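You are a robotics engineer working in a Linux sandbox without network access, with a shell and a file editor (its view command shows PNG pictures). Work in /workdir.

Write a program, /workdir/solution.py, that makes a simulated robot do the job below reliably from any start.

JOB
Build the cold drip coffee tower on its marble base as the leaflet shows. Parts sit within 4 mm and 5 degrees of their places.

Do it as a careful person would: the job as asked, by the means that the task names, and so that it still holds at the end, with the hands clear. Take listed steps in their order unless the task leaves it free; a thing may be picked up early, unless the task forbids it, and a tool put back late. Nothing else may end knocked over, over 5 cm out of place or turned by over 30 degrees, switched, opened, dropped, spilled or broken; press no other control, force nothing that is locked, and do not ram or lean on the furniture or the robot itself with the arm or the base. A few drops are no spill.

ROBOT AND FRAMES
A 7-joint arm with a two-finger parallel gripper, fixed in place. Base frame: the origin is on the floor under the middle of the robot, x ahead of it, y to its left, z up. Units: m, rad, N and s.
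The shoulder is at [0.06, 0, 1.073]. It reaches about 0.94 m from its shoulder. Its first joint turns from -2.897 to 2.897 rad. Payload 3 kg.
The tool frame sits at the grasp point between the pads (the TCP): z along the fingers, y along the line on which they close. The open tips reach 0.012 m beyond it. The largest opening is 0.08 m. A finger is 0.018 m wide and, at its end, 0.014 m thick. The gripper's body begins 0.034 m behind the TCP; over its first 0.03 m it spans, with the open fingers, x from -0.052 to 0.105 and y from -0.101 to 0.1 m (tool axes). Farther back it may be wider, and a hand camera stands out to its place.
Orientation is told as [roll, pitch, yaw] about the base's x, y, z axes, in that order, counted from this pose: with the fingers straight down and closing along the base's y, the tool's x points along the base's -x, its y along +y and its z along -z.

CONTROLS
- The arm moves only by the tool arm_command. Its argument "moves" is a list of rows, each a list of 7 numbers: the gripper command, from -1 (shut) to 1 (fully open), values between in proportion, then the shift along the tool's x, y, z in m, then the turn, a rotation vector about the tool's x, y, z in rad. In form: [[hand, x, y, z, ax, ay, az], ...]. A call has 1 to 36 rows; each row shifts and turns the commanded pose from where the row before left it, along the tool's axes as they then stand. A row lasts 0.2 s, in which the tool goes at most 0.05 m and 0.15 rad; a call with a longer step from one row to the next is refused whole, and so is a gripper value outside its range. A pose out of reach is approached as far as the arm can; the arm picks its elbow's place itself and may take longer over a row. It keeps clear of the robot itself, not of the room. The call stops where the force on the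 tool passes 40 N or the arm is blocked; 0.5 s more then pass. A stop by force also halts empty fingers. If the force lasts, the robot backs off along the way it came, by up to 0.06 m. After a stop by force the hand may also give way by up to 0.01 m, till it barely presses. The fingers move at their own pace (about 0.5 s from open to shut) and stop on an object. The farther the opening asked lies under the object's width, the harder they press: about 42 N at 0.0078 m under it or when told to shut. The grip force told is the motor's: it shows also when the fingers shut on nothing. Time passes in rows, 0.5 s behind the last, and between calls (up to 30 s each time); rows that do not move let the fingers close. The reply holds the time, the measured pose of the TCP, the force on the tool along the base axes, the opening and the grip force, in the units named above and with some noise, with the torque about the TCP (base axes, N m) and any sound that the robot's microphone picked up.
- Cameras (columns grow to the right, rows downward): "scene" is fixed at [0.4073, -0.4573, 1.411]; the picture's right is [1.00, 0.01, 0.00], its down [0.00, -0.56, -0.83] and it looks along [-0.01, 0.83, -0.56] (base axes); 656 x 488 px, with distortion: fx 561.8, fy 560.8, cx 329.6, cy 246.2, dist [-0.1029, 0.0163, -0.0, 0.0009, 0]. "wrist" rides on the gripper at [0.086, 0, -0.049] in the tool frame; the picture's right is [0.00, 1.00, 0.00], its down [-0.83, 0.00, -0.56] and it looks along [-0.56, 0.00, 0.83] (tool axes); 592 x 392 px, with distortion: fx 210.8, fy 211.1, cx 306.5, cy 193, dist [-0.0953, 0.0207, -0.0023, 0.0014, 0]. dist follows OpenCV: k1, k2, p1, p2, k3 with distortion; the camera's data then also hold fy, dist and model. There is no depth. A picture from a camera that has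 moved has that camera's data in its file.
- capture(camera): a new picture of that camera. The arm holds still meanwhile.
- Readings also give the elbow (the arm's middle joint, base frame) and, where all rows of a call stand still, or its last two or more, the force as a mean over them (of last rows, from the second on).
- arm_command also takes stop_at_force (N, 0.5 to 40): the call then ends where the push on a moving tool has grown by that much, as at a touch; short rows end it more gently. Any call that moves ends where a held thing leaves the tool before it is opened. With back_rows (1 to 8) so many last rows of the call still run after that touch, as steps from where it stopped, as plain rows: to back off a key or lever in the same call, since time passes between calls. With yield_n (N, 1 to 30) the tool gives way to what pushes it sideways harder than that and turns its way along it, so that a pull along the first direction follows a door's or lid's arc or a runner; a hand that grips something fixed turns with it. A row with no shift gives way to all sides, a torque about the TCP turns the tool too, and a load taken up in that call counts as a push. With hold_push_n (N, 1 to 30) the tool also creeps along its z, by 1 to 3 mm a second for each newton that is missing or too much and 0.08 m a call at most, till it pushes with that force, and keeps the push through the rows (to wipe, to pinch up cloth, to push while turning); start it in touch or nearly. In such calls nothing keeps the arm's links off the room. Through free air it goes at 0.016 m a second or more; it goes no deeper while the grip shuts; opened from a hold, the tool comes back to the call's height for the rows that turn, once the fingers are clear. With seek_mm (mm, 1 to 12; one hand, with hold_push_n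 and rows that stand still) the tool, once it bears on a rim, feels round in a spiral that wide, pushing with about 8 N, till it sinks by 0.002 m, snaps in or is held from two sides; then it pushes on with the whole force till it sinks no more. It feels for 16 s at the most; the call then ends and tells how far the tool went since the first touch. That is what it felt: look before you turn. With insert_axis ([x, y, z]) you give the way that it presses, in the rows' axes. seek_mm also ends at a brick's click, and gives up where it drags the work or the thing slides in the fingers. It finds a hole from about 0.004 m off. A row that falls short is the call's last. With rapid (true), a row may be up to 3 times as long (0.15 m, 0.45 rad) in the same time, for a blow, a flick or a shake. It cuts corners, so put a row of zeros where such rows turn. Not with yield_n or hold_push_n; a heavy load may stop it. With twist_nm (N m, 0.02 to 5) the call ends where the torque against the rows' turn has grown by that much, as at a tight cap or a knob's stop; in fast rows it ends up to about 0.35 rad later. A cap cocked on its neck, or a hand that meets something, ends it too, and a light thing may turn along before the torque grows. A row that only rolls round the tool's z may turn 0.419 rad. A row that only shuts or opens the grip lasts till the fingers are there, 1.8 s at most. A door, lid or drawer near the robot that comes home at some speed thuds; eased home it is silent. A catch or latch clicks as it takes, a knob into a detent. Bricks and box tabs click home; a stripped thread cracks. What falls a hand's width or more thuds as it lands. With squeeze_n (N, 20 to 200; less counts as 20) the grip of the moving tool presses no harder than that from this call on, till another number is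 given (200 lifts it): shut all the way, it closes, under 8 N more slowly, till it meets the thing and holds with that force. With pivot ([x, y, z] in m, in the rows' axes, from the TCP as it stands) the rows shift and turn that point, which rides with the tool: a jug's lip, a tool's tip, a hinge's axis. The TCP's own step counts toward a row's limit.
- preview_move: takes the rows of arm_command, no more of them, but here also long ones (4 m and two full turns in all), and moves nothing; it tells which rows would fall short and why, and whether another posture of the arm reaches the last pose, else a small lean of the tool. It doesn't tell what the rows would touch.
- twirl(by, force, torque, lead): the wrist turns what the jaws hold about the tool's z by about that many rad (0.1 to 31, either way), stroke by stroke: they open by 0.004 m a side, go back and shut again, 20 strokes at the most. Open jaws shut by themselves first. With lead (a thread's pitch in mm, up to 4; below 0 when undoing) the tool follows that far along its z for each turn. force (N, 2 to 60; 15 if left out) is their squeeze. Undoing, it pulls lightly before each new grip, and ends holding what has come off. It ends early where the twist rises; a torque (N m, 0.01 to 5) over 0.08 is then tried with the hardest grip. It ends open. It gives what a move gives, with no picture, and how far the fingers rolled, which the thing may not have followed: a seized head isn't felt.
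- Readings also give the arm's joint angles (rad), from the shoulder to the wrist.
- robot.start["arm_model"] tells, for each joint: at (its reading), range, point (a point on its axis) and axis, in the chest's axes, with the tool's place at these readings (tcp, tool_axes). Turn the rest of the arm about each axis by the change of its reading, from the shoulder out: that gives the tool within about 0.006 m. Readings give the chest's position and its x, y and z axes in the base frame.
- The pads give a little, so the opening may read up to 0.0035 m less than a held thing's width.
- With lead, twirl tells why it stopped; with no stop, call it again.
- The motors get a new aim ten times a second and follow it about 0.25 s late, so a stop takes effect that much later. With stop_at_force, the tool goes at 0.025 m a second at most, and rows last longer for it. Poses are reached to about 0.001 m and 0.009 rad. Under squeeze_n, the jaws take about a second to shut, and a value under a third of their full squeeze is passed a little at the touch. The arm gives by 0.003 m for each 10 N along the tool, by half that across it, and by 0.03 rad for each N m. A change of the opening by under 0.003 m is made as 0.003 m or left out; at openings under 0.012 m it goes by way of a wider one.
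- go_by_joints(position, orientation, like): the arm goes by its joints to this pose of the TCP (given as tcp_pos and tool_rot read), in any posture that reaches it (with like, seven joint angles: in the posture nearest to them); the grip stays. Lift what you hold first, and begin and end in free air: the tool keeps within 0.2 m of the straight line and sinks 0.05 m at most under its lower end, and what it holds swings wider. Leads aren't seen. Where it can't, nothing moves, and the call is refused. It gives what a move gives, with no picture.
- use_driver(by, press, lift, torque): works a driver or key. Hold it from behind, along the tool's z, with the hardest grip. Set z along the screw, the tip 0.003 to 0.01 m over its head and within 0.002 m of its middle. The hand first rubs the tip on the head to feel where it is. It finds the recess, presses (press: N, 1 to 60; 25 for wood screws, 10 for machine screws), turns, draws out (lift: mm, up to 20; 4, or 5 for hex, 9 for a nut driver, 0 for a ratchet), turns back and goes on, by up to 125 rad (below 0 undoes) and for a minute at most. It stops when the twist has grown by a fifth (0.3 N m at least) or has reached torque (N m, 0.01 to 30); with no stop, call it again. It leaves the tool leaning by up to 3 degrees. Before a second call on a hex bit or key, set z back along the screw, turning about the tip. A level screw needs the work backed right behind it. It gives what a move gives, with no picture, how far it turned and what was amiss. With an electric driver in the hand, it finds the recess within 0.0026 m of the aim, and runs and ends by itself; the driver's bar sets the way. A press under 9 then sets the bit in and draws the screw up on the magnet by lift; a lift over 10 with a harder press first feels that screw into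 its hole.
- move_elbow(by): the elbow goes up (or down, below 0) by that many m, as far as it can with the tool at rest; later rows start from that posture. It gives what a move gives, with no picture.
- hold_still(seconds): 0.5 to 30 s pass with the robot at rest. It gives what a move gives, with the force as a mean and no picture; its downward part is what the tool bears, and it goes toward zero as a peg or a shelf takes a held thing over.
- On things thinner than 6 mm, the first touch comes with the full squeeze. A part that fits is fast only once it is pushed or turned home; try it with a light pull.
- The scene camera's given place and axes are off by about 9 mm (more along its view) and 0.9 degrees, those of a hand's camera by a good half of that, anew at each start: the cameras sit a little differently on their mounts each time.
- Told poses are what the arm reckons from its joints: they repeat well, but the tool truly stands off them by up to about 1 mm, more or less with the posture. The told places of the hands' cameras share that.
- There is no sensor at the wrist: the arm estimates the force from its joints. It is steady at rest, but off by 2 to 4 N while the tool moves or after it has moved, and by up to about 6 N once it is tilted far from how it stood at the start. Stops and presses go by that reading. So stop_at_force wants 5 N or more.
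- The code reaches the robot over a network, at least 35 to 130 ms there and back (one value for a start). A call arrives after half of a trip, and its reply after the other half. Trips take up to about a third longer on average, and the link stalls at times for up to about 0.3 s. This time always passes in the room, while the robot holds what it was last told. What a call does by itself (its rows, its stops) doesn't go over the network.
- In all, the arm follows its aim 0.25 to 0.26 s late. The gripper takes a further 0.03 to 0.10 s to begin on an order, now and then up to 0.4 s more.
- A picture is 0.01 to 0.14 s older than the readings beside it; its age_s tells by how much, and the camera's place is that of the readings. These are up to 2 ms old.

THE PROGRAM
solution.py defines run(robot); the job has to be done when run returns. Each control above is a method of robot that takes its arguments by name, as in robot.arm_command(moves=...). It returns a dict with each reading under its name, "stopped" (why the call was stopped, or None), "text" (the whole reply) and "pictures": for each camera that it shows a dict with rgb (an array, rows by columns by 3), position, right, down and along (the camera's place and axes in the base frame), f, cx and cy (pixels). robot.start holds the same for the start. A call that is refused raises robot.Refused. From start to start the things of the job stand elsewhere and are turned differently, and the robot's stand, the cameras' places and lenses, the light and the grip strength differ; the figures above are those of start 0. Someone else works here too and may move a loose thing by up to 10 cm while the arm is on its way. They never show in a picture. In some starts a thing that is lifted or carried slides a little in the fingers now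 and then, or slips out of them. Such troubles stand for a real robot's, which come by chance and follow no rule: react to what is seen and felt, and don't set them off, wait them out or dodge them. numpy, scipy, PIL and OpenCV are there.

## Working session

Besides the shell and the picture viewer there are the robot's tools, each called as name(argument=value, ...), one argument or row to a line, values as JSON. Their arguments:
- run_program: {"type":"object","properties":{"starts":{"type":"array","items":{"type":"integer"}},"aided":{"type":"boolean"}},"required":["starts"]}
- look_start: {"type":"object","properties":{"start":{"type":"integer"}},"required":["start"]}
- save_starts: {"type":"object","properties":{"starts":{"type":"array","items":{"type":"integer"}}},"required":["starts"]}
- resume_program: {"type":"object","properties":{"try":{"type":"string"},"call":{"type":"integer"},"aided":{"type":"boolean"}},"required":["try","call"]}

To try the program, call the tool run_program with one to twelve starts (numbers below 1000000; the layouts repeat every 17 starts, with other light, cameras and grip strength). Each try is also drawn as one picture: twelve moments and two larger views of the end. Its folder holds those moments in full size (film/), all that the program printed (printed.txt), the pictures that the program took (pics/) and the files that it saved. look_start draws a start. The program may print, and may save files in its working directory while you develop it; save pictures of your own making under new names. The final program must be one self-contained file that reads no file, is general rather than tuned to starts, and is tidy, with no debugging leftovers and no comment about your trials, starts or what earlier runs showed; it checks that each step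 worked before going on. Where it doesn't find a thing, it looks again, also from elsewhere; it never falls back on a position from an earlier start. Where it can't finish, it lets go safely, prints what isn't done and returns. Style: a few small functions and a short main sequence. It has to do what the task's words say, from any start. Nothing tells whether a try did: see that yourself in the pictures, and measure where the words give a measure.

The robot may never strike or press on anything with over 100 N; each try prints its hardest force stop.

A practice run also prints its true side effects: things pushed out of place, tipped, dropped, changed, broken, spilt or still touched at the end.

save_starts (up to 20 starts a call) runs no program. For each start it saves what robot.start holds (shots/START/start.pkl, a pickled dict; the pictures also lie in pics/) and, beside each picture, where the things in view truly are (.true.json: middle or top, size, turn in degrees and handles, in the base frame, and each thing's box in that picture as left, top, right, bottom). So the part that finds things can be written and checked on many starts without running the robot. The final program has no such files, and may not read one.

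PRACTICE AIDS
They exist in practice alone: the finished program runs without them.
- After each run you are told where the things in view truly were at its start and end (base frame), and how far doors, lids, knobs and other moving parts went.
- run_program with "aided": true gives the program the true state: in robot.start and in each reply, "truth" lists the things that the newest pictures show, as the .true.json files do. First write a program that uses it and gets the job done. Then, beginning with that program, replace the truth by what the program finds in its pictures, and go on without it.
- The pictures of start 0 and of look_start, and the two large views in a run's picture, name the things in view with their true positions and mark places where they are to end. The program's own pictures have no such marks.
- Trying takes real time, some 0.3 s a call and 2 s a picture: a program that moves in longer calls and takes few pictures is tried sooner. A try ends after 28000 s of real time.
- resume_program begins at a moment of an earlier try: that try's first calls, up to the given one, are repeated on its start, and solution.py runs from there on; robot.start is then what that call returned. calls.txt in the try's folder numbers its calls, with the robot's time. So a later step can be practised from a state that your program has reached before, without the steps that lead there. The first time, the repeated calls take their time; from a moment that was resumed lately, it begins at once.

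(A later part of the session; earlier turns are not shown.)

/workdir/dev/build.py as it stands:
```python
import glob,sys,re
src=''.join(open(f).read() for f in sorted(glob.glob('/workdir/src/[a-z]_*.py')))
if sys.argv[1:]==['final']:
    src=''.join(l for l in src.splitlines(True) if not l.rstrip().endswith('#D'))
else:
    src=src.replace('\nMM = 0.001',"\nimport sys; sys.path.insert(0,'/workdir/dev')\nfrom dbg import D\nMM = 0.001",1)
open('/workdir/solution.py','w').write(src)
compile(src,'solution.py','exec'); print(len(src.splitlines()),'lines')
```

run_program(
  starts=[1003,1008,1013],
  aided=true,
)

```text
start 1003: the program ran to its end; ended at 1124 s after 685 calls; force stops 0; side effects: dt shelf on the floor; dt cup on the floor; picture: runs/049_start1003/film.png
truly, at the start (base frame, m): marble tower base middle [0.429, 0.436, 0.758], turned 84.0 degrees; walnut post middle [0.692, 0.449, 0.81], turned -44.0 degrees; walnut post middle [0.728, 0.414, 0.81], turned -44.0 degrees; walnut post middle [0.764, 0.38, 0.81], turned -44.0 degrees; walnut post middle [0.8, 0.345, 0.81], turned -44.0 degrees; walnut ring shelf middle [0.711, 0.231, 0.746], turned -44.0 degrees; brass finial middle [0.497, 0.609, 0.766], turned -15.0 degrees; walnut ring shelf middle [0.583, 0.196, 0.746], turned -44.0 degrees; brass finial middle [0.583, 0.343, 0.766], turned 32.0 degrees; small glass carafe middle [0.329, 0.614, 0.781], turned 41.0 degrees; glass grounds cup middle [0.582, 0.562, 0.776], turned -130.0 degrees; steel filter disc middle [0.126, 0.609, 0.768], turned 71.0 degrees; white drip dish middle [0.22, 0.523, 0.749], turned 168.0 degrees; glass water bowl middle [0.423, 0.693, 0.782], turned -37.0 degrees; red valve needle middle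 [0.745, 0.324, 0.775], turned -44.0 degrees; walnut tower lid middle [0.224, 0.674, 0.756], turned -40.0 degrees
truly, at the end (base frame, m): marble tower base middle [0.429, 0.436, 0.758], turned 84.0 degrees; walnut post middle [0.439, 0.52, 0.812], turned 2.0 degrees; walnut post middle [0.42, 0.351, 0.812], turned 5.0 degrees; walnut post middle [0.764, 0.38, 0.81], turned -44.0 degrees; walnut post middle [0.8, 0.345, 0.81], turned -44.0 degrees; walnut ring shelf middle [0.431, 0.435, 0.886], turned 84.0 degrees; brass finial middle [0.567, 0.461, 0.766], turned -107.0 degrees; walnut ring shelf middle [0.21, 0.213, 0.033], turned -109.0 degrees; brass finial middle [0.583, 0.343, 0.766], turned 32.0 degrees; small glass carafe middle [0.429, 0.435, 0.811], turned 25.0 degrees; glass grounds cup middle [0.772, 0.276, 0.032], turned -149.0 degrees; steel filter disc middle [0.126, 0.609, 0.768], turned 71.0 degrees; white drip dish middle [0.22, 0.523, 0.749], turned 168.0 degrees; glass water bowl middle [0.423, 0.693, 0.782], turned -37.0 degrees; red valve needle middle [0.745, 0.324, 0.775], turned -44.0 degrees; walnut tower lid middle [0.224, 0.674, 0.756], turned -40.0 degrees
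Not done, because no cup was found within reach: cup, filter, dish, post, post, shelf, finial, finial, bowl, needle, lid

start 1008: the program ran to its end; ended at 1145 s after 768 calls; force stops 0; side effects: none; picture: runs/049_start1008/film.png
truly, at the start (base frame, m): marble tower base middle [0.608, 0.167, 0.758], turned -93.0 degrees; walnut post middle [0.707, -0.005, 0.81], turned -90.0 degrees; walnut post middle [0.707, -0.055, 0.81], turned -90.0 degrees; walnut post middle [0.707, -0.105, 0.81], turned -90.0 degrees; walnut post middle [0.707, -0.155, 0.81], turned -90.0 degrees; walnut ring shelf middle [0.56, -0.12, 0.746], turned -87.0 degrees; brass finial middle [0.452, 0.112, 0.766], turned -63.0 degrees; walnut ring shelf middle [0.443, -0.046, 0.746], turned -90.0 degrees; brass finial middle [0.779, 0.196, 0.766], turned -32.0 degrees; small glass carafe middle [0.587, 0.344, 0.781], turned -97.0 degrees; glass grounds cup middle [0.451, 0.387, 0.776], turned 19.0 degrees; steel filter disc middle [0.466, 0.179, 0.768], turned -169.0 degrees; white drip dish middle [0.472, 0.264, 0.749], turned 133.0 degrees; glass water bowl middle [0.598, 0.539, 0.782], turned -86.0 degrees; red valve needle middle [0.653, -0.13, 0.775], turned -90.0 degrees; walnut tower lid middle [0.45, 0.541, 0.756], turned -86.0 degrees
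truly, at the end (base frame, m): marble tower base middle [0.608, 0.167, 0.758], turned -93.0 degrees; walnut post middle [0.603, 0.082, 0.934], turned -76.0 degrees; walnut post middle [0.611, 0.253, 0.934], turned -138.0 degrees; walnut post middle [0.604, 0.082, 0.812], turned -90.0 degrees; walnut post middle [0.612, 0.252, 0.812], turned -151.0 degrees; walnut ring shelf middle [0.607, 0.168, 1.008], turned -93.0 degrees; brass finial middle [0.612, 0.252, 1.014], turned -62.0 degrees; walnut ring shelf middle [0.607, 0.167, 0.886], turned -93.0 degrees; brass finial middle [0.603, 0.082, 1.014], turned 74.0 degrees; small glass carafe middle [0.608, 0.167, 0.811], turned -110.0 degrees; glass grounds cup middle [0.607, 0.168, 0.894], turned -12.0 degrees; steel filter disc middle [0.607, 0.168, 0.89], turned -169.0 degrees; white drip dish middle [0.607, 0.167, 0.932], turned 119.0 degrees; glass water bowl middle [0.608, 0.167, 1.034], turned -117.0 degrees; red valve needle middle [0.608, 0.167, 1.031], turned -60.0 degrees; walnut tower lid middle [0.608, 0.168, 1.086], turned -118.0 degrees

start 1013: the program ran to its end; ended at 1511 s after 1022 calls; force stops 0; side effects: none; picture: runs/049_start1013/film.png
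truly, at the start (base frame, m): marble tower base middle [0.36, 0.349, 0.758], turned -155.0 degrees; walnut post middle [0.61, 0.32, 0.81], turned -45.0 degrees; walnut post middle [0.645, 0.284, 0.81], turned -45.0 degrees; walnut post middle [0.68, 0.249, 0.81], turned -45.0 degrees; walnut post middle [0.716, 0.214, 0.81], turned -45.0 degrees; walnut ring shelf middle [0.618, 0.109, 0.746], turned -41.0 degrees; brass finial middle [0.494, 0.439, 0.766], turned 21.0 degrees; walnut ring shelf middle [0.459, 0.088, 0.746], turned 142.0 degrees; brass finial middle [0.742, 0.157, 0.766], turned -124.0 degrees; small glass carafe middle [0.192, 0.693, 0.781], turned 59.0 degrees; glass grounds cup middle [0.27, 0.473, 0.776], turned -54.0 degrees; steel filter disc middle [0.113, 0.44, 0.768], turned -34.0 degrees; white drip dish middle [0.054, 0.638, 0.749], turned -178.0 degrees; glass water bowl middle [0.33, 0.558, 0.782], turned -136.0 degrees; red valve needle middle [0.66, 0.193, 0.775], turned -45.0 degrees; walnut tower lid middle [0.135, 0.568, 0.756], turned -43.0 degrees
truly, at the end (base frame, m): marble tower base middle [0.36, 0.349, 0.758], turned -155.0 degrees; walnut post middle [0.284, 0.313, 0.934], turned -15.0 degrees; walnut post middle [0.438, 0.386, 0.934], turned -122.0 degrees; walnut post middle [0.284, 0.313, 0.812], turned -45.0 degrees; walnut post middle [0.437, 0.386, 0.812], turned -57.0 degrees; walnut ring shelf middle [0.36, 0.349, 1.008], turned 25.0 degrees; brass finial middle [0.284, 0.313, 1.014], turned 83.0 degrees; walnut ring shelf middle [0.361, 0.349, 0.886], turned -155.0 degrees; brass finial middle [0.437, 0.385, 1.014], turned -83.0 degrees; small glass carafe middle [0.361, 0.35, 0.811], turned 29.0 degrees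; glass grounds cup middle [0.361, 0.349, 0.894], turned -70.0 degrees; steel filter disc middle [0.361, 0.348, 0.89], turned -68.0 degrees; white drip dish middle [0.361, 0.349, 0.932], turned 133.0 degrees; glass water bowl middle [0.354, 0.344, 1.043], turned -145.0 degrees; red valve needle middle [0.66, 0.193, 0.775], turned -45.0 degrees; walnut tower lid middle [0.135, 0.568, 0.756], turned -43.0 degrees
Not done, because no bowl was found within reach: bowl, needle, lid
```

```bash
cd /workdir; for r in 049_start1003 049_start1008 049_start1013; do echo == $r; grep -E 'DROP|seat|TROUBLE|found|placed|HEARD' runs/$r/log.txt | grep -vE 'slipped' | cut -c1-120 | tail -n +2; done
```

```text
== 049_start1003
116 DROP at seat carafe 45
135  seat 0.513 <0.8 -0.1 0.0> d[-0.07 -0.49 0.36] tilt 0.0
159 DROP at seat post 45
178  seat 0.515 <0.7 -0.3 0.3> d[-0.12 -0.52 0.32] tilt 0.0
224  placed 0.652 <0.7 0.2 -0.1> d[0.15 0.25 0.00] tilt 0.0
242 DROP at seat shelf 45
262  seat 0.53 <1.1 -0.6 -0.2 y0.1> d[0.94 0.35 -0.58] tilt 0.0
286 DROP at seat cup 45
287 HEARD thud, thud, thud
305  seat 0.0648 <-341.3 151.7 860.9 T80> d[-0.05 -7.61 -0.92] tilt 0.0
305 found () missing (shelf cup)
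342 found () missing (shelf cup)
379 found () missing (shelf cup)
409  placed 0.546 <0.2 -0.1 0.2 y-0.6> d[1.18 -0.18 0.00] tilt 0.0
409 TROUBLE no cup was found within reach
426  seat 0.104 <-350.1 154.1 861.6 T80> d[-9.33 -4.86 -0.62] tilt 0.0
426 found () missing (shelf cup)
463 found () missing (shelf cup)
500 found () missing (shelf cup)
500 TROUBLE no cup was found within reach
516 found () missing (shelf cup)
553 found () missing (shelf cup)
590 found () missing (shelf cup)
590 TROUBLE no cup was found within reach
606 found () missing (shelf cup)
643 found () missing (shelf cup)
680 found () missing (shelf cup)
680 TROUBLE no cup was found within reach
== 049_start1008
118 DROP at seat carafe 45
137  seat 0.489 <-0.6 0.2 -0.3> d[0.03 -0.52 0.24] tilt 0.0
162 DROP at seat post 45
181  seat 0.643 <0.1 1.0 -0.6> d[-0.71 0.18 -0.14] tilt 0.0
230  placed 0.737 <-0.1 1.3 -0.5> d[0.39 -0.02 0.00] tilt 0.0
250 DROP at seat shelf 45
269  seat 0.608 <0.2 0.7 -0.5 y-0.5> d[-1.21 1.44 -0.48] tilt 0.0
269 TROUBLE the shelf sits askew
287 found () missing ()
319  placed 0.544 <-0.9 1.2 -0.2 y0.2> d[-0.81 0.27 0.00] tilt 0.0
342 DROP at seat cup 45
361  seat 0.395 <-0.6 0.0 -0.4> d[0.14 -0.10 -0.12] tilt 0.0
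381 DROP at seat filter 45
382 HEARD thud
400  seat 0.372 <-0.2 0.5 0.1> d[0.38 0.38 0.04] tilt 0.0
423 DROP at seat dish 45
442  seat 0.59 <-0.3 1.0 -0.7> d[-0.24 -0.08 -0.79] tilt 0.0
464 DROP at seat post 45
483  seat 0.55 <-0.2 0.6 -0.4> d[-0.79 -0.19 -0.02] tilt 0.0
529  placed 0.619 <-0.8 0.8 0.4> d[0.58 -0.20 0.00] tilt 0.0
557  placed 0.478 <0.1 0.4 0.4 y0.6> d[-0.22 -0.07 0.00] tilt 0.0
577 DROP at seat finial 45
596  seat 0.386 <-0.9 0.3 -1.1> d[0.54 0.89 -0.77] tilt 0.0
644  placed 0.448 <0.4 1.4 -0.6> d[0.17 -0.30 0.00] tilt 0.0
665 DROP at seat bowl 45
684  seat 0.36 <-0.9 0.6 0.1> d[0.40 -0.79 0.06] tilt 0.0
726  placed 0.476 <-0.5 0.9 0.3> d[0.23 0.28 0.00] tilt 0.0
744 DROP at seat lid 45
763  seat 0.453 <-0.2 -0.1 -0.3> d[0.49 0.53 -0.09] tilt 0.0
== 049_start1013
119 DROP at seat carafe 45
138  seat 0.454 <-0.6 -0.7 0.8> d[0.08 0.24 1.15] tilt 0.0
159 DROP at seat post 45
180  seat 0.497 <0.5 0.1 0.7> d[0.17 -1.18 1.29] tilt 0.0
227  placed 0.6 <-0.6 0.5 -1.3> d[-0.17 0.05 0.00] tilt 0.0
247 DROP at seat shelf 45
267  seat 0.543 <-0.2 -0.2 0.0 y-0.6> d[1.63 -1.17 0.53] tilt 0.0
289 DROP at seat cup 45
308  seat 0.443 <-0.1 -0.3 0.3> d[0.21 0.04 0.30] tilt 0.0
327 DROP at seat filter 45
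328 HEARD thud
346  seat 0.337 <-0.5 -0.2 1.0> d[-0.86 0.29 0.08] tilt 0.0
368 DROP at seat dish 45
387  seat 0.631 <-0.2 -0.3 0.3> d[-0.17 0.06 -0.40] tilt 0.0
411 DROP at seat post 45
430  seat 0.476 <-0.5 0.3 0.5> d[-1.10 0.98 0.82] tilt 0.0
476  placed 0.501 <0.5 -0.3 -0.3> d[-0.71 1.34 0.00] tilt 0.0
509 found ((shelf <0.3 -0.4 -0.5 y-0.5>)) missing ()
546  placed 0.369 <0.8 -0.5 1.2 y-0.3> d[-0.13 -0.44 0.00] tilt 0.0
565 DROP at seat finial 45
584  seat 0.411 <-0.2 0.1 -0.1> d[0.85 -0.79 -0.42] tilt 0.0
630  placed 0.476 <0.4 -0.5 0.4> d[0.04 -0.09 0.00] tilt 0.0
654 DROP at seat bowl 45
673  seat 0.102 <-0.1 6.6 -8.4 T15> d[-6.96 1.70 -0.01] tilt 0.0
673 found () missing (bowl)
710 found () missing (bowl)
747 found () missing (bowl)
747 TROUBLE no bowl was found within reach
763 found () missing (bowl)
800 found () missing (bowl)
837 found () missing (bowl)
837 TROUBLE no bowl was found within reach
853 found () missing (bowl)
890 found () missing (bowl)
927 found () missing (bowl)
927 TROUBLE no bowl was found within reach
943 found () missing (bowl)
980 found () missing (bowl)
1017 found () missing (bowl)
1017 TROUBLE no bowl was found within reach
```

```bash
cd /workdir && echo '{}' > dev/drops.json && python3 dev/build.py final && python3 dev/lint.py && rm -rf tmp/src_v9 && cp -r src tmp/src_v9 && cp solution.py tmp/solution_v9.py && (setsid nohup bash -c 'for i in $(seq 1 1500); do free -m | awk "/Mem/{print \$3}"; sleep 2; done' > tmp/mem.txt 2>/dev/null &)
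```

```text
1420 lines
long pick 25
[]
```

run_program(
  starts=[213,215,219,220,221,222,223,224,225,226],
)

```text
start 213: the program ran to its end; ended at 932 s after 714 calls; force stops 0; side effects: none; picture: runs/050_start213/film.png
truly, at the start (base frame, m): marble tower base middle [0.391, 0.524, 0.758], turned 123.0 degrees; walnut post middle [0.587, 0.424, 0.81], turned -48.0 degrees; walnut post middle [0.621, 0.387, 0.81], turned -48.0 degrees; walnut post middle [0.655, 0.35, 0.81], turned -48.0 degrees; walnut post middle [0.688, 0.313, 0.81], turned -48.0 degrees; walnut ring shelf middle [0.572, 0.216, 0.746], turned -46.0 degrees; brass finial middle [0.472, 0.384, 0.766], turned -116.0 degrees; walnut ring shelf middle [0.413, 0.232, 0.746], turned -50.0 degrees; brass finial middle [0.341, 0.354, 0.766], turned -26.0 degrees; small glass carafe middle [0.284, 0.681, 0.781], turned -56.0 degrees; glass grounds cup middle [0.254, 0.376, 0.776], turned 15.0 degrees; steel filter disc middle [0.006, 0.583, 0.768], turned -25.0 degrees; white drip dish middle [0.183, 0.46, 0.749], turned -81.0 degrees; glass water bowl middle [0.188, 0.75, 0.782], turned 135.0 degrees; red valve needle middle [0.632, 0.295, 0.775], turned -48.0 degrees; walnut tower lid middle [0.15, 0.601, 0.756], turned 161.0 degrees
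truly, at the end (base frame, m): marble tower base middle [0.391, 0.524, 0.758], turned 123.0 degrees; walnut post middle [0.438, 0.453, 0.934], turned -32.0 degrees; walnut post middle [0.346, 0.596, 0.934], turned -61.0 degrees; walnut post middle [0.438, 0.453, 0.812], turned -64.0 degrees; walnut post middle [0.345, 0.596, 0.812], turned -61.0 degrees; walnut ring shelf middle [0.391, 0.525, 1.008], turned -57.0 degrees; brass finial middle [0.438, 0.453, 1.014], turned -145.0 degrees; walnut ring shelf middle [0.391, 0.525, 0.886], turned -57.0 degrees; brass finial middle [0.346, 0.596, 1.014], turned -13.0 degrees; small glass carafe middle [0.391, 0.524, 0.811], turned -88.0 degrees; glass grounds cup middle [0.391, 0.525, 0.894], turned 16.0 degrees; steel filter disc middle [0.391, 0.525, 0.89], turned -56.0 degrees; white drip dish middle [0.391, 0.525, 0.932], turned -96.0 degrees; glass water bowl middle [0.392, 0.524, 1.034], turned 119.0 degrees; red valve needle middle [0.393, 0.525, 1.031], turned -17.0 degrees; walnut tower lid middle [0.392, 0.524, 1.086], turned 132.0 degrees

start 215: the program ran to its end; ended at 942 s after 711 calls; force stops 0; side effects: none; picture: runs/050_start215/film.png
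truly, at the start (base frame, m): marble tower base middle [0.275, 0.503, 0.758], turned -71.0 degrees; walnut post middle [0.502, 0.439, 0.81], turned -45.0 degrees; walnut post middle [0.537, 0.404, 0.81], turned -45.0 degrees; walnut post middle [0.572, 0.368, 0.81], turned -45.0 degrees; walnut post middle [0.608, 0.333, 0.81], turned -45.0 degrees; walnut ring shelf middle [0.512, 0.218, 0.746], turned -42.0 degrees; brass finial middle [0.352, 0.355, 0.766], turned 123.0 degrees; walnut ring shelf middle [0.347, 0.224, 0.746], turned -46.0 degrees; brass finial middle [0.648, 0.281, 0.766], turned -7.0 degrees; small glass carafe middle [0.074, 0.609, 0.781], turned 35.0 degrees; glass grounds cup middle [-0.016, 0.562, 0.776], turned 136.0 degrees; steel filter disc middle [0.155, 0.373, 0.768], turned 36.0 degrees; white drip dish middle [0.091, 0.452, 0.749], turned 70.0 degrees; glass water bowl middle [0.053, 0.818, 0.782], turned -152.0 degrees; red valve needle middle [0.552, 0.313, 0.775], turned -45.0 degrees; walnut tower lid middle [-0.004, 0.701, 0.756], turned 49.0 degrees
truly, at the end (base frame, m): marble tower base middle [0.275, 0.503, 0.758], turned -71.0 degrees; walnut post middle [0.303, 0.422, 0.934], turned -29.0 degrees; walnut post middle [0.248, 0.584, 0.934], turned -59.0 degrees; walnut post middle [0.302, 0.422, 0.812], turned -104.0 degrees; walnut post middle [0.248, 0.583, 0.812], turned -61.0 degrees; walnut ring shelf middle [0.275, 0.503, 1.008], turned 109.0 degrees; brass finial middle [0.248, 0.584, 1.014], turned 93.0 degrees; walnut ring shelf middle [0.275, 0.503, 0.886], turned 109.0 degrees; brass finial middle [0.303, 0.422, 1.014], turned 24.0 degrees; small glass carafe middle [0.275, 0.503, 0.811], turned 20.0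 degrees; glass grounds cup middle [0.274, 0.503, 0.894], turned 108.0 degrees; steel filter disc middle [0.274, 0.503, 0.89], turned 37.0 degrees; white drip dish middle [0.274, 0.504, 0.932], turned 54.0 degrees; glass water bowl middle [0.276, 0.504, 1.034], turned 162.0 degrees; walnut tower lid middle [0.276, 0.503, 1.086], turned 20.0 degrees

start 219: the program ran to its end; ended at 949 s after 515 calls; force stops 0; side effects: none; picture: runs/050_start219/film.png
truly, at the start (base frame, m): marble tower base middle [0.276, 0.561, 0.758], turned 35.0 degrees; walnut post middle [0.557, 0.436, 0.81], turned -42.0 degrees; walnut post middle [0.594, 0.403, 0.81], turned -42.0 degrees; walnut post middle [0.631, 0.369, 0.81], turned -42.0 degrees; walnut post middle [0.668, 0.335, 0.81], turned -42.0 degrees; walnut ring shelf middle [0.516, 0.276, 0.746], turned -42.0 degrees; brass finial middle [0.472, 0.545, 0.766], turned 22.0 degrees; walnut ring shelf middle [0.345, 0.28, 0.746], turned 140.0 degrees; brass finial middle [0.454, 0.463, 0.766], turned -125.0 degrees; small glass carafe middle [0.207, 0.717, 0.781], turned -46.0 degrees; glass grounds cup middle [0.134, 0.632, 0.776], turned 140.0 degrees; steel filter disc middle [0.078, 0.554, 0.768], turned 172.0 degrees; white drip dish middle [0.014, 0.616, 0.749], turned -137.0 degrees; glass water bowl middle [0.149, 0.812, 0.782], turned -44.0 degrees; red valve needle middle [0.613, 0.312, 0.775], turned -42.0 degrees; walnut tower lid middle [-0.012, 0.759, 0.756], turned 126.0 degrees
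truly, at the end (base frame, m): marble tower base middle [0.276, 0.561, 0.758], turned 35.0 degrees; walnut post middle [0.377, 0.516, 0.753], turned -36.0 degrees; walnut post middle [0.346, 0.61, 0.812], turned 49.0 degrees; walnut post middle [0.206, 0.513, 0.812], turned 31.0 degrees; walnut post middle [0.346, 0.61, 0.934], turned -11.0 degrees; walnut ring shelf middle [0.516, 0.276, 0.746], turned -42.0 degrees; brass finial middle [0.54, 0.558, 0.756], turned 142.0 degrees; walnut ring shelf middle [0.277, 0.562, 0.886], turned -145.0 degrees; brass finial middle [0.454, 0.463, 0.766], turned -125.0 degrees; small glass carafe middle [0.276, 0.561, 0.811], turned -61.0 degrees; glass grounds cup middle [0.277, 0.56, 0.894], turned 125.0 degrees; steel filter disc middle [0.277, 0.561, 0.89], turned 142.0 degrees; white drip dish middle [0.277, 0.56, 0.932], turned -167.0 degrees; glass water bowl middle [0.149, 0.812, 0.782], turned -44.0 degrees; red valve needle middle [0.613, 0.312, 0.775], turned -42.0 degrees; walnut tower lid middle [-0.012, 0.759, 0.756], turned 126.0 degrees
Not done, because no post was found within reach: post, shelf, finial, finial, bowl, needle, lid

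start 220: the program ran to its end; ended at 911 s after 692 calls; force stops 0; side effects: none; picture: runs/050_start220/film.png
truly, at the start (base frame, m): marble tower base middle [0.606, 0.141, 0.758], turned 95.0 degrees; walnut post middle [0.661, -0.054, 0.81], turned -90.0 degrees; walnut post middle [0.661, -0.104, 0.81], turned -90.0 degrees; walnut post middle [0.661, -0.154, 0.81], turned -90.0 degrees; walnut post middle [0.661, -0.204, 0.81], turned -90.0 degrees; walnut ring shelf middle [0.524, -0.144, 0.746], turned -89.0 degrees; brass finial middle [0.452, 0.131, 0.766], turned -45.0 degrees; walnut ring shelf middle [0.413, -0.096, 0.746], turned -87.0 degrees; brass finial middle [0.581, -0.339, 0.766], turned -18.0 degrees; small glass carafe middle [0.501, 0.335, 0.781], turned 164.0 degrees; glass grounds cup middle [0.372, 0.244, 0.776], turned 112.0 degrees; steel filter disc middle [0.442, 0.06, 0.768], turned -132.0 degrees; white drip dish middle [0.379, 0.499, 0.749], turned 2.0 degrees; glass water bowl middle [0.613, 0.444, 0.782], turned -178.0 degrees; red valve needle middle [0.607, -0.179, 0.775], turned -90.0 degrees; walnut tower lid middle [0.494, 0.505, 0.756], turned -99.0 degrees
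truly, at the end (base frame, m): marble tower base middle [0.606, 0.141, 0.758], turned 95.0 degrees; walnut post middle [0.614, 0.056, 0.934], turned -72.0 degrees; walnut post middle [0.599, 0.226, 0.934], turned -104.0 degrees; walnut post middle [0.614, 0.057, 0.812], turned -150.0 degrees; walnut post middle [0.599, 0.226, 0.812], turned -90.0 degrees; walnut ring shelf middle [0.607, 0.141, 1.008], turned -85.0 degrees; brass finial middle [0.614, 0.056, 1.014], turned -60.0 degrees; walnut ring shelf middle [0.606, 0.141, 0.886], turned -85.0 degrees; brass finial middle [0.6, 0.225, 1.014], turned 40.0 degrees; small glass carafe middle [0.606, 0.142, 0.811], turned 135.0 degrees; glass grounds cup middle [0.606, 0.14, 0.894], turned 84.0 degrees; steel filter disc middle [0.606, 0.14, 0.89], turned -132.0 degrees; white drip dish middle [0.606, 0.14, 0.932], turned -27.0 degrees; glass water bowl middle [0.607, 0.141, 1.034], turned 165.0 degrees; red valve needle middle [0.607, 0.141, 1.031], turned -60.0 degrees; walnut tower lid middle [0.607, 0.141, 1.086], turned -127.0 degrees

start 221: the program ran to its end; ended at 991 s after 733 calls; force stops 0; side effects: none; picture: runs/050_start221/film.png
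truly, at the start (base frame, m): marble tower base middle [0.429, 0.436, 0.758], turned 84.0 degrees; walnut post middle [0.692, 0.449, 0.81], turned -44.0 degrees; walnut post middle [0.728, 0.414, 0.81], turned -44.0 degrees; walnut post middle [0.764, 0.38, 0.81], turned -44.0 degrees; walnut post middle [0.8, 0.345, 0.81], turned -44.0 degrees; walnut ring shelf middle [0.711, 0.231, 0.746], turned -44.0 degrees; brass finial middle [0.497, 0.609, 0.766], turned -15.0 degrees; walnut ring shelf middle [0.583, 0.196, 0.746], turned -44.0 degrees; brass finial middle [0.583, 0.343, 0.766], turned 32.0 degrees; small glass carafe middle [0.329, 0.614, 0.781], turned 41.0 degrees; glass grounds cup middle [0.582, 0.562, 0.776], turned -130.0 degrees; steel filter disc middle [0.126, 0.609, 0.768], turned 71.0 degrees; white drip dish middle [0.22, 0.523, 0.749], turned 168.0 degrees; glass water bowl middle [0.423, 0.693, 0.782], turned -37.0 degrees; red valve needle middle [0.745, 0.324, 0.775], turned -44.0 degrees; walnut tower lid middle [0.224, 0.674, 0.756], turned -40.0 degrees
truly, at the end (base frame, m): marble tower base middle [0.429, 0.436, 0.758], turned 84.0 degrees; walnut post middle [0.439, 0.52, 0.812], turned 3.0 degrees; walnut post middle [0.42, 0.351, 0.812], turned -12.0 degrees; walnut post middle [0.439, 0.52, 0.934], turned 31.0 degrees; walnut post middle [0.42, 0.351, 0.934], turned -27.0 degrees; walnut ring shelf middle [0.43, 0.436, 1.008], turned 84.0 degrees; brass finial middle [0.439, 0.52, 1.014], turned 1.0 degrees; walnut ring shelf middle [0.43, 0.436, 0.886], turned 84.0 degrees; brass finial middle [0.42, 0.351, 1.014], turned 77.0 degrees; small glass carafe middle [0.43, 0.436, 0.811], turned 27.0 degrees; glass grounds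 cup middle [0.431, 0.435, 0.894], turned -128.0 degrees; steel filter disc middle [0.431, 0.435, 0.89], turned 40.0 degrees; white drip dish middle [0.431, 0.436, 0.932], turned 139.0 degrees; glass water bowl middle [0.431, 0.436, 1.034], turned -53.0 degrees; red valve needle middle [0.431, 0.436, 1.031], turned -13.0 degrees; walnut tower lid middle [0.431, 0.436, 1.086], turned -69.0 degrees

start 222: the program ran to its end; ended at 999 s after 731 calls; force stops 0; side effects: none; picture: runs/050_start222/film.png
truly, at the start (base frame, m): marble tower base middle [0.284, 0.522, 0.758], turned -42.0 degrees; walnut post middle [0.576, 0.439, 0.81], turned -45.0 degrees; walnut post middle [0.612, 0.403, 0.81], turned -45.0 degrees; walnut post middle [0.647, 0.368, 0.81], turned -45.0 degrees; walnut post middle [0.683, 0.333, 0.81], turned -45.0 degrees; walnut ring shelf middle [0.534, 0.256, 0.746], turned -43.0 degrees; brass finial middle [0.495, 0.457, 0.766], turned -10.0 degrees; walnut ring shelf middle [0.423, 0.22, 0.746], turned -41.0 degrees; brass finial middle [0.701, 0.212, 0.766], turned 51.0 degrees; small glass carafe middle [0.319, 0.675, 0.781], turned 134.0 degrees; glass grounds cup middle [0.169, 0.437, 0.776], turned 72.0 degrees; steel filter disc middle [0.278, 0.36, 0.768], turned -178.0 degrees; white drip dish middle [0.032, 0.595, 0.749], turned -34.0 degrees; glass water bowl middle [0.155, 0.646, 0.782], turned 135.0 degrees; red valve needle middle [0.627, 0.312, 0.775], turned -45.0 degrees; walnut tower lid middle [0.078, 0.745, 0.756], turned 117.0 degrees
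truly, at the end (base frame, m): marble tower base middle [0.284, 0.522, 0.758], turned -42.0 degrees; walnut post middle [0.221, 0.579, 0.812], turned 61.0 degrees; walnut post middle [0.348, 0.466, 0.934], turned -29.0 degrees; walnut post middle [0.221, 0.579, 0.934], turned -57.0 degrees; walnut post middle [0.348, 0.466, 0.812], turned -104.0 degrees; walnut ring shelf middle [0.284, 0.522, 0.886], turned -42.0 degrees; brass finial middle [0.348, 0.466, 1.014], turned -53.0 degrees; walnut ring shelf middle [0.285, 0.522, 1.008], turned 139.0 degrees; brass finial middle [0.221, 0.579, 1.014], turned 113.0 degrees; small glass carafe middle [0.284, 0.522, 0.811], turned 132.0 degrees; glass grounds cup middle [0.284, 0.521, 0.894], turned 60.0 degrees; steel filter disc middle [0.284, 0.521, 0.89], turned -163.0 degrees; white drip dish middle [0.284, 0.522, 0.932], turned -35.0 degrees; glass water bowl middle [0.284, 0.522, 1.034], turned 116.0 degrees; red valve needle middle [0.284, 0.522, 1.031], turned 1.0 degrees; walnut tower lid middle [0.284, 0.522, 1.086], turned 101.0 degrees

start 223: the program ran to its end; ended at 1028 s after 775 calls; force stops 0; side effects: none; picture: runs/050_start223/film.png
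truly, at the start (base frame, m): marble tower base middle [0.563, 0.122, 0.758], turned -94.0 degrees; walnut post middle [0.657, -0.055, 0.81], turned -90.0 degrees; walnut post middle [0.657, -0.105, 0.81], turned -90.0 degrees; walnut post middle [0.657, -0.155, 0.81], turned -90.0 degrees; walnut post middle [0.657, -0.205, 0.81], turned -90.0 degrees; walnut ring shelf middle [0.513, -0.177, 0.746], turned -89.0 degrees; brass finial middle [0.457, 0.176, 0.766], turned -62.0 degrees; walnut ring shelf middle [0.408, -0.103, 0.746], turned -85.0 degrees; brass finial middle [0.603, -0.105, 0.768], turned -90.0 degrees; small glass carafe middle [0.577, 0.355, 0.781], turned 77.0 degrees; glass grounds cup middle [0.378, 0.116, 0.776], turned -145.0 degrees; steel filter disc middle [0.413, 0.291, 0.768], turned -94.0 degrees; white drip dish middle [0.383, 0.439, 0.749], turned 166.0 degrees; glass water bowl middle [0.617, 0.53, 0.782], turned -146.0 degrees; red valve needle middle [0.603, -0.18, 0.775], turned -90.0 degrees; walnut tower lid middle [0.442, 0.559, 0.756], turned -81.0 degrees
truly, at the end (base frame, m): marble tower base middle [0.563, 0.122, 0.758], turned -94.0 degrees; walnut post middle [0.556, 0.037, 0.934], turned -73.0 degrees; walnut post middle [0.569, 0.207, 0.934], turned -90.0 degrees; walnut post middle [0.556, 0.037, 0.812], turned -88.0 degrees; walnut post middle [0.569, 0.207, 0.812], turned -15.0 degrees; walnut ring shelf middle [0.563, 0.122, 1.008], turned -94.0 degrees; brass finial middle [0.556, 0.037, 1.014], turned -62.0 degrees; walnut ring shelf middle [0.563, 0.122, 0.886], turned -94.0 degrees; brass finial middle [0.569, 0.206, 1.014], turned -15.0 degrees; small glass carafe middle [0.563, 0.123, 0.811],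 turned 66.0 degrees; glass grounds cup middle [0.563, 0.122, 0.894], turned -145.0 degrees; steel filter disc middle [0.564, 0.122, 0.89], turned -124.0 degrees; white drip dish middle [0.563, 0.122, 0.932], turned 135.0 degrees; glass water bowl middle [0.562, 0.122, 1.034], turned -178.0 degrees; red valve needle middle [0.562, 0.122, 1.031], turned -59.0 degrees; walnut tower lid middle [0.561, 0.122, 1.086], turned -125.0 degrees

start 224: the program ran to its end; ended at 1013 s after 733 calls; force stops 0; side effects: none; picture: runs/050_start224/film.png
truly, at the start (base frame, m): marble tower base middle [0.345, 0.451, 0.758], turned -64.0 degrees; walnut post middle [0.539, 0.39, 0.81], turned -45.0 degrees; walnut post middle [0.574, 0.355, 0.81], turned -45.0 degrees; walnut post middle [0.61, 0.32, 0.81], turned -45.0 degrees; walnut post middle [0.645, 0.284, 0.81], turned -45.0 degrees; walnut ring shelf middle [0.529, 0.197, 0.746], turned -41.0 degrees; brass finial middle [0.683, 0.222, 0.766], turned 112.0 degrees; walnut ring shelf middle [0.379, 0.183, 0.746], turned -41.0 degrees; brass finial middle [0.27, 0.272, 0.766], turned -61.0 degrees; small glass carafe middle [0.238, 0.63, 0.781], turned -180.0 degrees; glass grounds cup middle [0.181, 0.388, 0.776], turned 179.0 degrees; steel filter disc middle [-0.002, 0.537, 0.768], turned 91.0 degrees; white drip dish middle [0.113, 0.511, 0.749], turned 66.0 degrees; glass water bowl middle [0.122, 0.762, 0.782], turned -57.0 degrees; red valve needle middle [0.589, 0.264, 0.775], turned -45.0 degrees; walnut tower lid middle [0.064, 0.643, 0.756], turned -45.0 degrees
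truly, at the end (base frame, m): marble tower base middle [0.345, 0.451, 0.758], turned -64.0 degrees; walnut post middle [0.383, 0.375, 0.934], turned -29.0 degrees; walnut post middle [0.307, 0.527, 0.934], turned -47.0 degrees; walnut post middle [0.383, 0.375, 0.812], turned -56.0 degrees; walnut post middle [0.307, 0.527, 0.812], turned 28.0 degrees; walnut ring shelf middle [0.345, 0.451, 1.008], turned -64.0 degrees; brass finial middle [0.307, 0.528, 1.014], turned 157.0 degrees; walnut ring shelf middle [0.345, 0.451, 0.886], turned -64.0 degrees; brass finial middle [0.383, 0.375, 1.014], turned -61.0 degrees; small glass carafe middle [0.345, 0.452, 0.811], turned 134.0 degrees; glass grounds cup middle [0.344, 0.451, 0.894], turned 166.0 degrees; steel filter disc middle [0.345, 0.45, 0.89], turned 47.0 degrees; white drip dish middle [0.345, 0.451, 0.932], turned 37.0 degrees; glass water bowl middle [0.345, 0.45, 1.034], turned -87.0 degrees; walnut tower lid middle [0.345, 0.45, 1.086], turned -77.0 degrees

start 225: the program ran to its end; ended at 940 s after 694 calls; force stops 0; side effects: none; picture: runs/050_start225/film.png
truly, at the start (base frame, m): marble tower base middle [0.441, 0.115, 0.758], turned 72.0 degrees; walnut post middle [0.666, -0.118, 0.81], turned -92.0 degrees; walnut post middle [0.664, -0.168, 0.81], turned -92.0 degrees; walnut post middle [0.662, -0.218, 0.81], turned -92.0 degrees; walnut post middle [0.66, -0.268, 0.81], turned -92.0 degrees; walnut ring shelf middle [0.513, -0.244, 0.746], turned -85.0 degrees; brass finial middle [0.639, 0.108, 0.766], turned -173.0 degrees; walnut ring shelf middle [0.397, -0.138, 0.746], turned -91.0 degrees; brass finial middle [0.699, 0.1, 0.766], turned -49.0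 degrees; small glass carafe middle [0.616, 0.286, 0.781], turned -111.0 degrees; glass grounds cup middle [0.609, 0.003, 0.776], turned -26.0 degrees; steel filter disc middle [0.603, 0.178, 0.768], turned -148.0 degrees; white drip dish middle [0.45, 0.366, 0.749], turned -109.0 degrees; glass water bowl middle [0.598, 0.404, 0.782], turned -85.0 degrees; red valve needle middle [0.607, -0.241, 0.775], turned -92.0 degrees; walnut tower lid middle [0.461, 0.491, 0.756], turned -66.0 degrees
truly, at the end (base frame, m): marble tower base middle [0.442, 0.115, 0.758], turned 72.0 degrees; walnut post middle [0.416, 0.035, 0.934], turned -77.0 degrees; walnut post middle [0.468, 0.197, 0.934], turned -107.0 degrees; walnut post middle [0.416, 0.035, 0.812], turned -169.0 degrees; walnut post middle [0.467, 0.196, 0.812], turned -18.0 degrees; walnut ring shelf middle [0.442, 0.115, 1.008], turned -108.0 degrees; brass finial middle [0.468, 0.197, 1.014], turned -158.0 degrees; walnut ring shelf middle [0.442, 0.116, 0.886], turned -108.0 degrees; brass finial middle [0.416, 0.035, 1.014], turned -48.0 degrees; small glass carafe middle [0.442, 0.115, 0.811], turned -125.0 degrees; glass grounds cup middle [0.441, 0.116, 0.894], turned -10.0 degrees; steel filter disc middle [0.441, 0.116, 0.89], turned -148.0 degrees; white drip dish middle [0.441, 0.116, 0.932], turned -139.0 degrees; glass water bowl middle [0.442, 0.115, 1.034], turned -102.0 degrees; walnut tower lid middle [0.443, 0.115, 1.086], turned -97.0 degrees

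start 226: the program ran to its end; ended at 992 s after 746 calls; force stops 0; side effects: none; picture: runs/050_start226/film.png
truly, at the start (base frame, m): marble tower base middle [0.608, 0.167, 0.758], turned -93.0 degrees; walnut post middle [0.707, -0.005, 0.81], turned -90.0 degrees; walnut post middle [0.707, -0.055, 0.81], turned -90.0 degrees; walnut post middle [0.707, -0.105, 0.81], turned -90.0 degrees; walnut post middle [0.707, -0.155, 0.81], turned -90.0 degrees; walnut ring shelf middle [0.56, -0.12, 0.746], turned -87.0 degrees; brass finial middle [0.452, 0.111, 0.766], turned -63.0 degrees; walnut ring shelf middle [0.443, -0.046, 0.746], turned -90.0 degrees; brass finial middle [0.779, 0.195, 0.766], turned -32.0 degrees; small glass carafe middle [0.587, 0.344, 0.781], turned -97.0 degrees; glass grounds cup middle [0.451, 0.387, 0.776], turned 18.0 degrees; steel filter disc middle [0.466, 0.178, 0.768], turned -169.0 degrees; white drip dish middle [0.472, 0.264, 0.749], turned 133.0 degrees; glass water bowl middle [0.598, 0.538, 0.782], turned -86.0 degrees; red valve needle middle [0.653, -0.13, 0.775], turned -90.0 degrees; walnut tower lid middle [0.45, 0.541, 0.756], turned -86.0 degrees
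truly, at the end (base frame, m): marble tower base middle [0.608, 0.167, 0.758], turned -93.0 degrees; walnut post middle [0.612, 0.252, 0.812], turned -44.0 degrees; walnut post middle [0.604, 0.082, 0.812], turned 17.0 degrees; walnut post middle [0.612, 0.252, 0.934], turned 14.0 degrees; walnut post middle [0.604, 0.082, 0.934], turned -74.0 degrees; walnut ring shelf middle [0.608, 0.167, 1.008], turned -93.0 degrees; brass finial middle [0.612, 0.252, 1.014], turned -60.0 degrees; walnut ring shelf middle [0.608, 0.167, 0.886], turned -93.0 degrees; brass finial middle [0.604, 0.082, 1.014], turned -77.0 degrees; small glass carafe middle [0.608, 0.167, 0.811], turned -111.0 degrees; glass grounds cup middle [0.607, 0.166, 0.894], turned -10.0 degrees; steel filter disc middle [0.607, 0.167, 0.89], turned 171.0 degrees; white drip dish middle [0.606, 0.167, 0.932], turned 119.0 degrees; glass water bowl middle [0.609, 0.167, 1.034], turned -117.0 degrees; red valve needle middle [0.609, 0.167, 1.031], turned -62.0 degrees; walnut tower lid middle [0.608, 0.166, 1.086], turned -115.0 degrees
```

```bash
cd /workdir; sort -n tmp/mem.txt | tail -1; cat dev/p8.py; grep -n capture runs/050_start219/calls.txt | tail -32 | cut -d: -f2 | tr '\n' ';'; echo; sed -n '395,440p' runs/050_start219/calls.txt | tr '\n' ';'
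```

```text
exec(open('p7.py').read().split('ims=[]')[0])
L=pics('045_start195')
ims=[crop(L[i],[.369,.577,.89],90,f'195 #{i}') for i in (45,49,50,59)]
ims+=[crop(pics('045_start197')[i],[.39,.365,.85],150,f'197 #{i}') for i in (29,30,33,34)]
cv2.imwrite('../tmp/p1.png',np.vstack([np.hstack(ims[i:i+4]) for i in range(0,8,4)]))
316 555.0 s capture;318 558.9 s capture;329 572.0 s capture;331 575.2 s capture;362 604.1 s capture;366 633.0 s capture;368 636.8 s capture;379 651.6 s capture;381 654.8 s capture;394 668.3 s capture;398 693.9 s capture;400 697.8 s capture;416 717.4 s capture;418 720.7 s capture;440 742.9 s capture;444 766.9 s capture;448 771.8 s capture;452 776.7 s capture;456 781.7 s capture;462 812.8 s capture;466 817.7 s capture;470 822.6 s capture;474 827.5 s capture;480 859.1 s capture;484 864.0 s capture;488 868.9 s capture;492 873.9 s capture;498 904.1 s capture;502 909.0 s capture;506 913.9 s capture;510 918.9 s capture;515 949.4 s capture;
395 689.8 s arm_command;396 691.8 s go_by_joints;397 693.8 s arm_command;398 693.9 s capture;399 697.7 s arm_command;400 697.8 s capture;401 698.9 s arm_command;402 699.9 s arm_command;403 701.0 s arm_command;404 701.8 s arm_command;405 702.7 s arm_command;406 703.6 s arm_command;407 704.5 s arm_command;408 705.4 s arm_command;409 706.2 s arm_command;410 707.1 s arm_command;411 708.5 s arm_command;412 710.6 s arm_command;413 712.6 s arm_command;414 715.3 s go_by_joints;415 717.3 s arm_command;416 717.4 s capture;417 720.5 s arm_command;418 720.7 s capture;419 722.4 s arm_command;420 723.4 s arm_command;421 724.5 s arm_command;422 725.5 s arm_command;423 726.3 s arm_command;424 727.2 s arm_command;425 728.0 s arm_command;426 728.9 s arm_command;427 729.7 s arm_command;428 730.5 s arm_command;429 731.4 s arm_command;430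 732.3 s arm_command;431 733.1 s arm_command;432 733.9 s arm_command;433 734.8 s arm_command;434 735.6 s arm_command;435 736.4 s arm_command;436 737.3 s arm_command;437 738.7 s arm_command;438 740.9 s arm_command;439 742.7 s arm_command;440 742.9 s capture;
```

View /workdir/runs/050_start219/film.png

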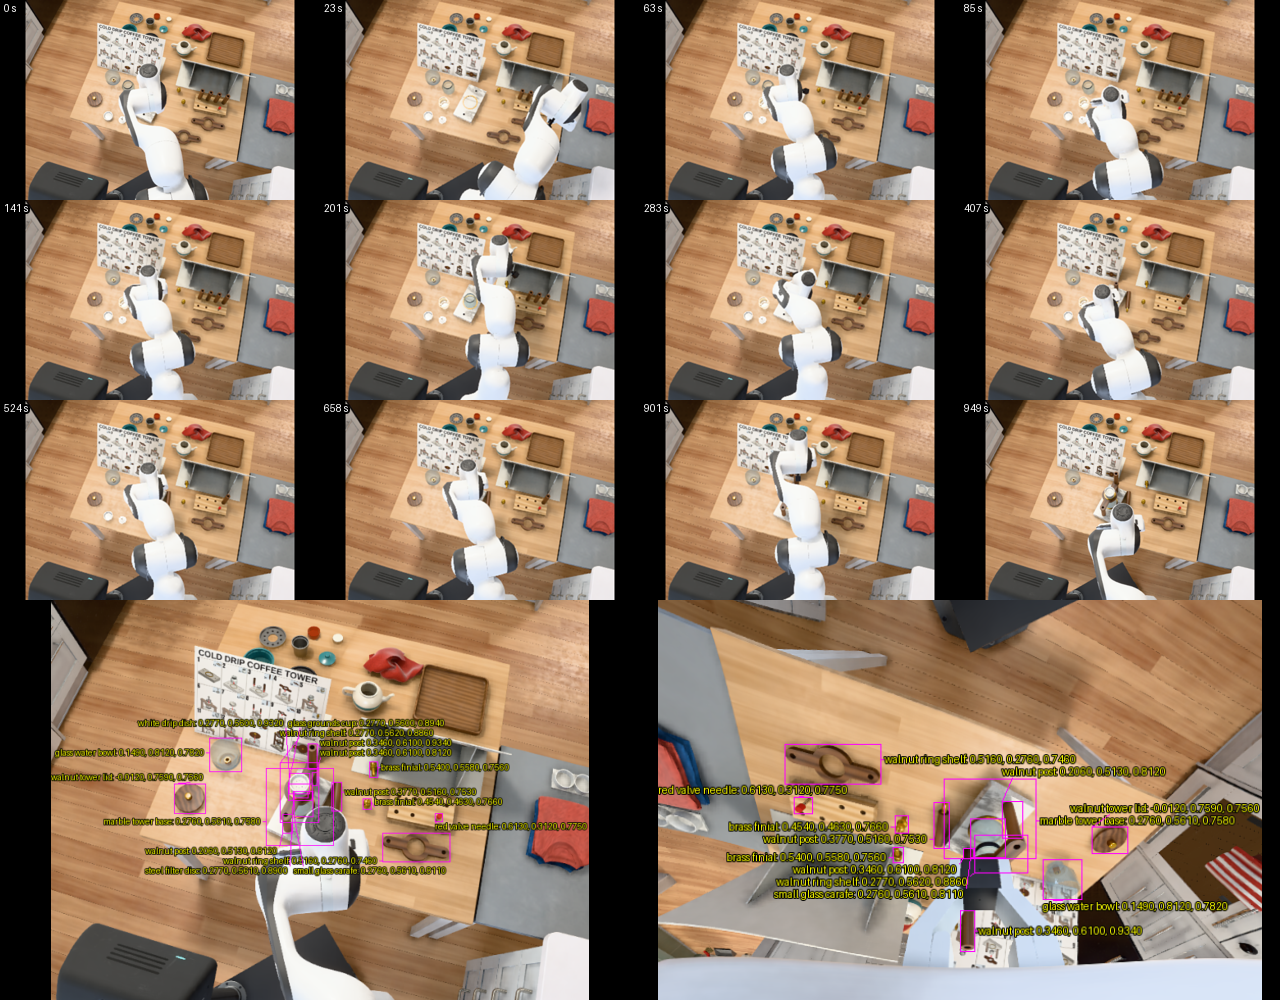

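```bash
cd /workdir/dev && wc -l ../tmp/mem.txt; grep capture ../runs/050_start219/calls.txt | sed -n '14,45p' | tr '\n' ';'; echo; cat p7.py; cat p3.py | head -40
```

```text
0 ../tmp/mem.txt
60 80.2 s capture;65 86.4 s capture;69 117.8 s capture;71 121.8 s capture;84 140.8 s capture;86 143.2 s capture;97 154.1 s capture;101 163.8 s capture;103 167.7 s capture;121 190.3 s capture;125 196.8 s capture;129 202.0 s capture;133 208.7 s capture;139 249.6 s capture;141 253.5 s capture;159 279.6 s capture;161 282.8 s capture;183 304.4 s capture;188 334.0 s capture;190 337.9 s capture;206 361.7 s capture;208 364.7 s capture;229 385.3 s capture;233 412.9 s capture;235 416.9 s capture;250 435.6 s capture;252 439.2 s capture;261 449.5 s capture;265 477.4 s capture;267 481.4 s capture;284 499.9 s capture;286 503.1 s capture;
import sys,json,glob,cv2,numpy as np
def crop(f,P,half,tag):
    j=json.load(open(f.replace('.png','.json'))); im=cv2.imread(f)
    R=np.array([j['right'],j['down'],j['along']]); q=R@(np.array(P)-j['position']); x,y=q[:2]/q[2]; r=x*x+y*y; s=1+r*(j['dist'][0]+r*j['dist'][1])
    u,v=int(j['f']*x*s+j['cx']),int(j['fy']*y*s+j['cy']); x0,y0=np.clip([u-half,v-half],0,[592-2*half,392-2*half])
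    c=cv2.resize(im[y0:y0+2*half,x0:x0+2*half],(300,300),interpolation=cv2.INTER_CUBIC); cv2.putText(c,tag,(4,16),0,.55,(255,0,255),2); return c
pics=lambda r:sorted(glob.glob(f'../runs/{r}/pics/*_wrist.png'),key=lambda f:int(f.split('/')[-1][:-10]))
ims=[]
for r,xy in (('045_start196',(.392,.524)),('045_start199',(.628,.035)),('045_start200',(.494,.506)),('045_start204',(.431,.436))):
    ims.append(crop(pics(r)[-7],[*xy,1.04],100,r[9:]+' needle'))
L=pics('045_start195')
near=[f for f in L[15:] if np.hypot(*(np.array(json.load(open(f.replace('.png','.json')))['position'][:2])-[.369,.577]))<.13]
k=15+6*5-1
ims.append(crop(L[15+5*6-1],[.369,.577,.89],90,'195 filter'))
ims.append(crop(L[15+5*7-3],[.369,.577,.89],90,'195 later'))
for r,xy,i in (('045_start197',(.36,.349),-1),('045_start200',(.494,.506),-1)):
    ims.append(crop(pics(r)[15+5*9-1],[*xy,.9],190,r[9:]+' posts'))
cv2.imwrite('../tmp/p1.png',np.vstack([np.hstack(ims[i:i+4]) for i in range(0,8,4)]))
print([len(pics(r.split('/')[-1])) for r in sorted(glob.glob('../runs/045_*'))])
import cv2,glob,numpy as np
ims=[]
for r,ns in (('037_start189',(0,5,10,19,29,38,50,88,132)),('037_start185',(0,)),('034_start155',(0,)),('035_start166',(0,))):
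    for n in ns:
        f=glob.glob(f'../runs/{r}/pics/{n:03d}_wrist.png')
        if f:
            im=cv2.resize(cv2.imread(f[0]),(296,196),interpolation=cv2.INTER_AREA); cv2.putText(im,f'{r[4:]} {n}',(4,16),0,.5,(255,0,255),1); ims.append(im)
ims.append(cv2.resize(cv2.imread('../runs/037_start189/pics/000_scene.png'),(296,196),interpolation=cv2.INTER_AREA))
while len(ims)%4: ims.append(ims[0]*0)
cv2.imwrite('../tmp/p1.png',np.vstack([np.hstack(ims[i:i+4]) for i in range(0,len(ims),4)]))
```

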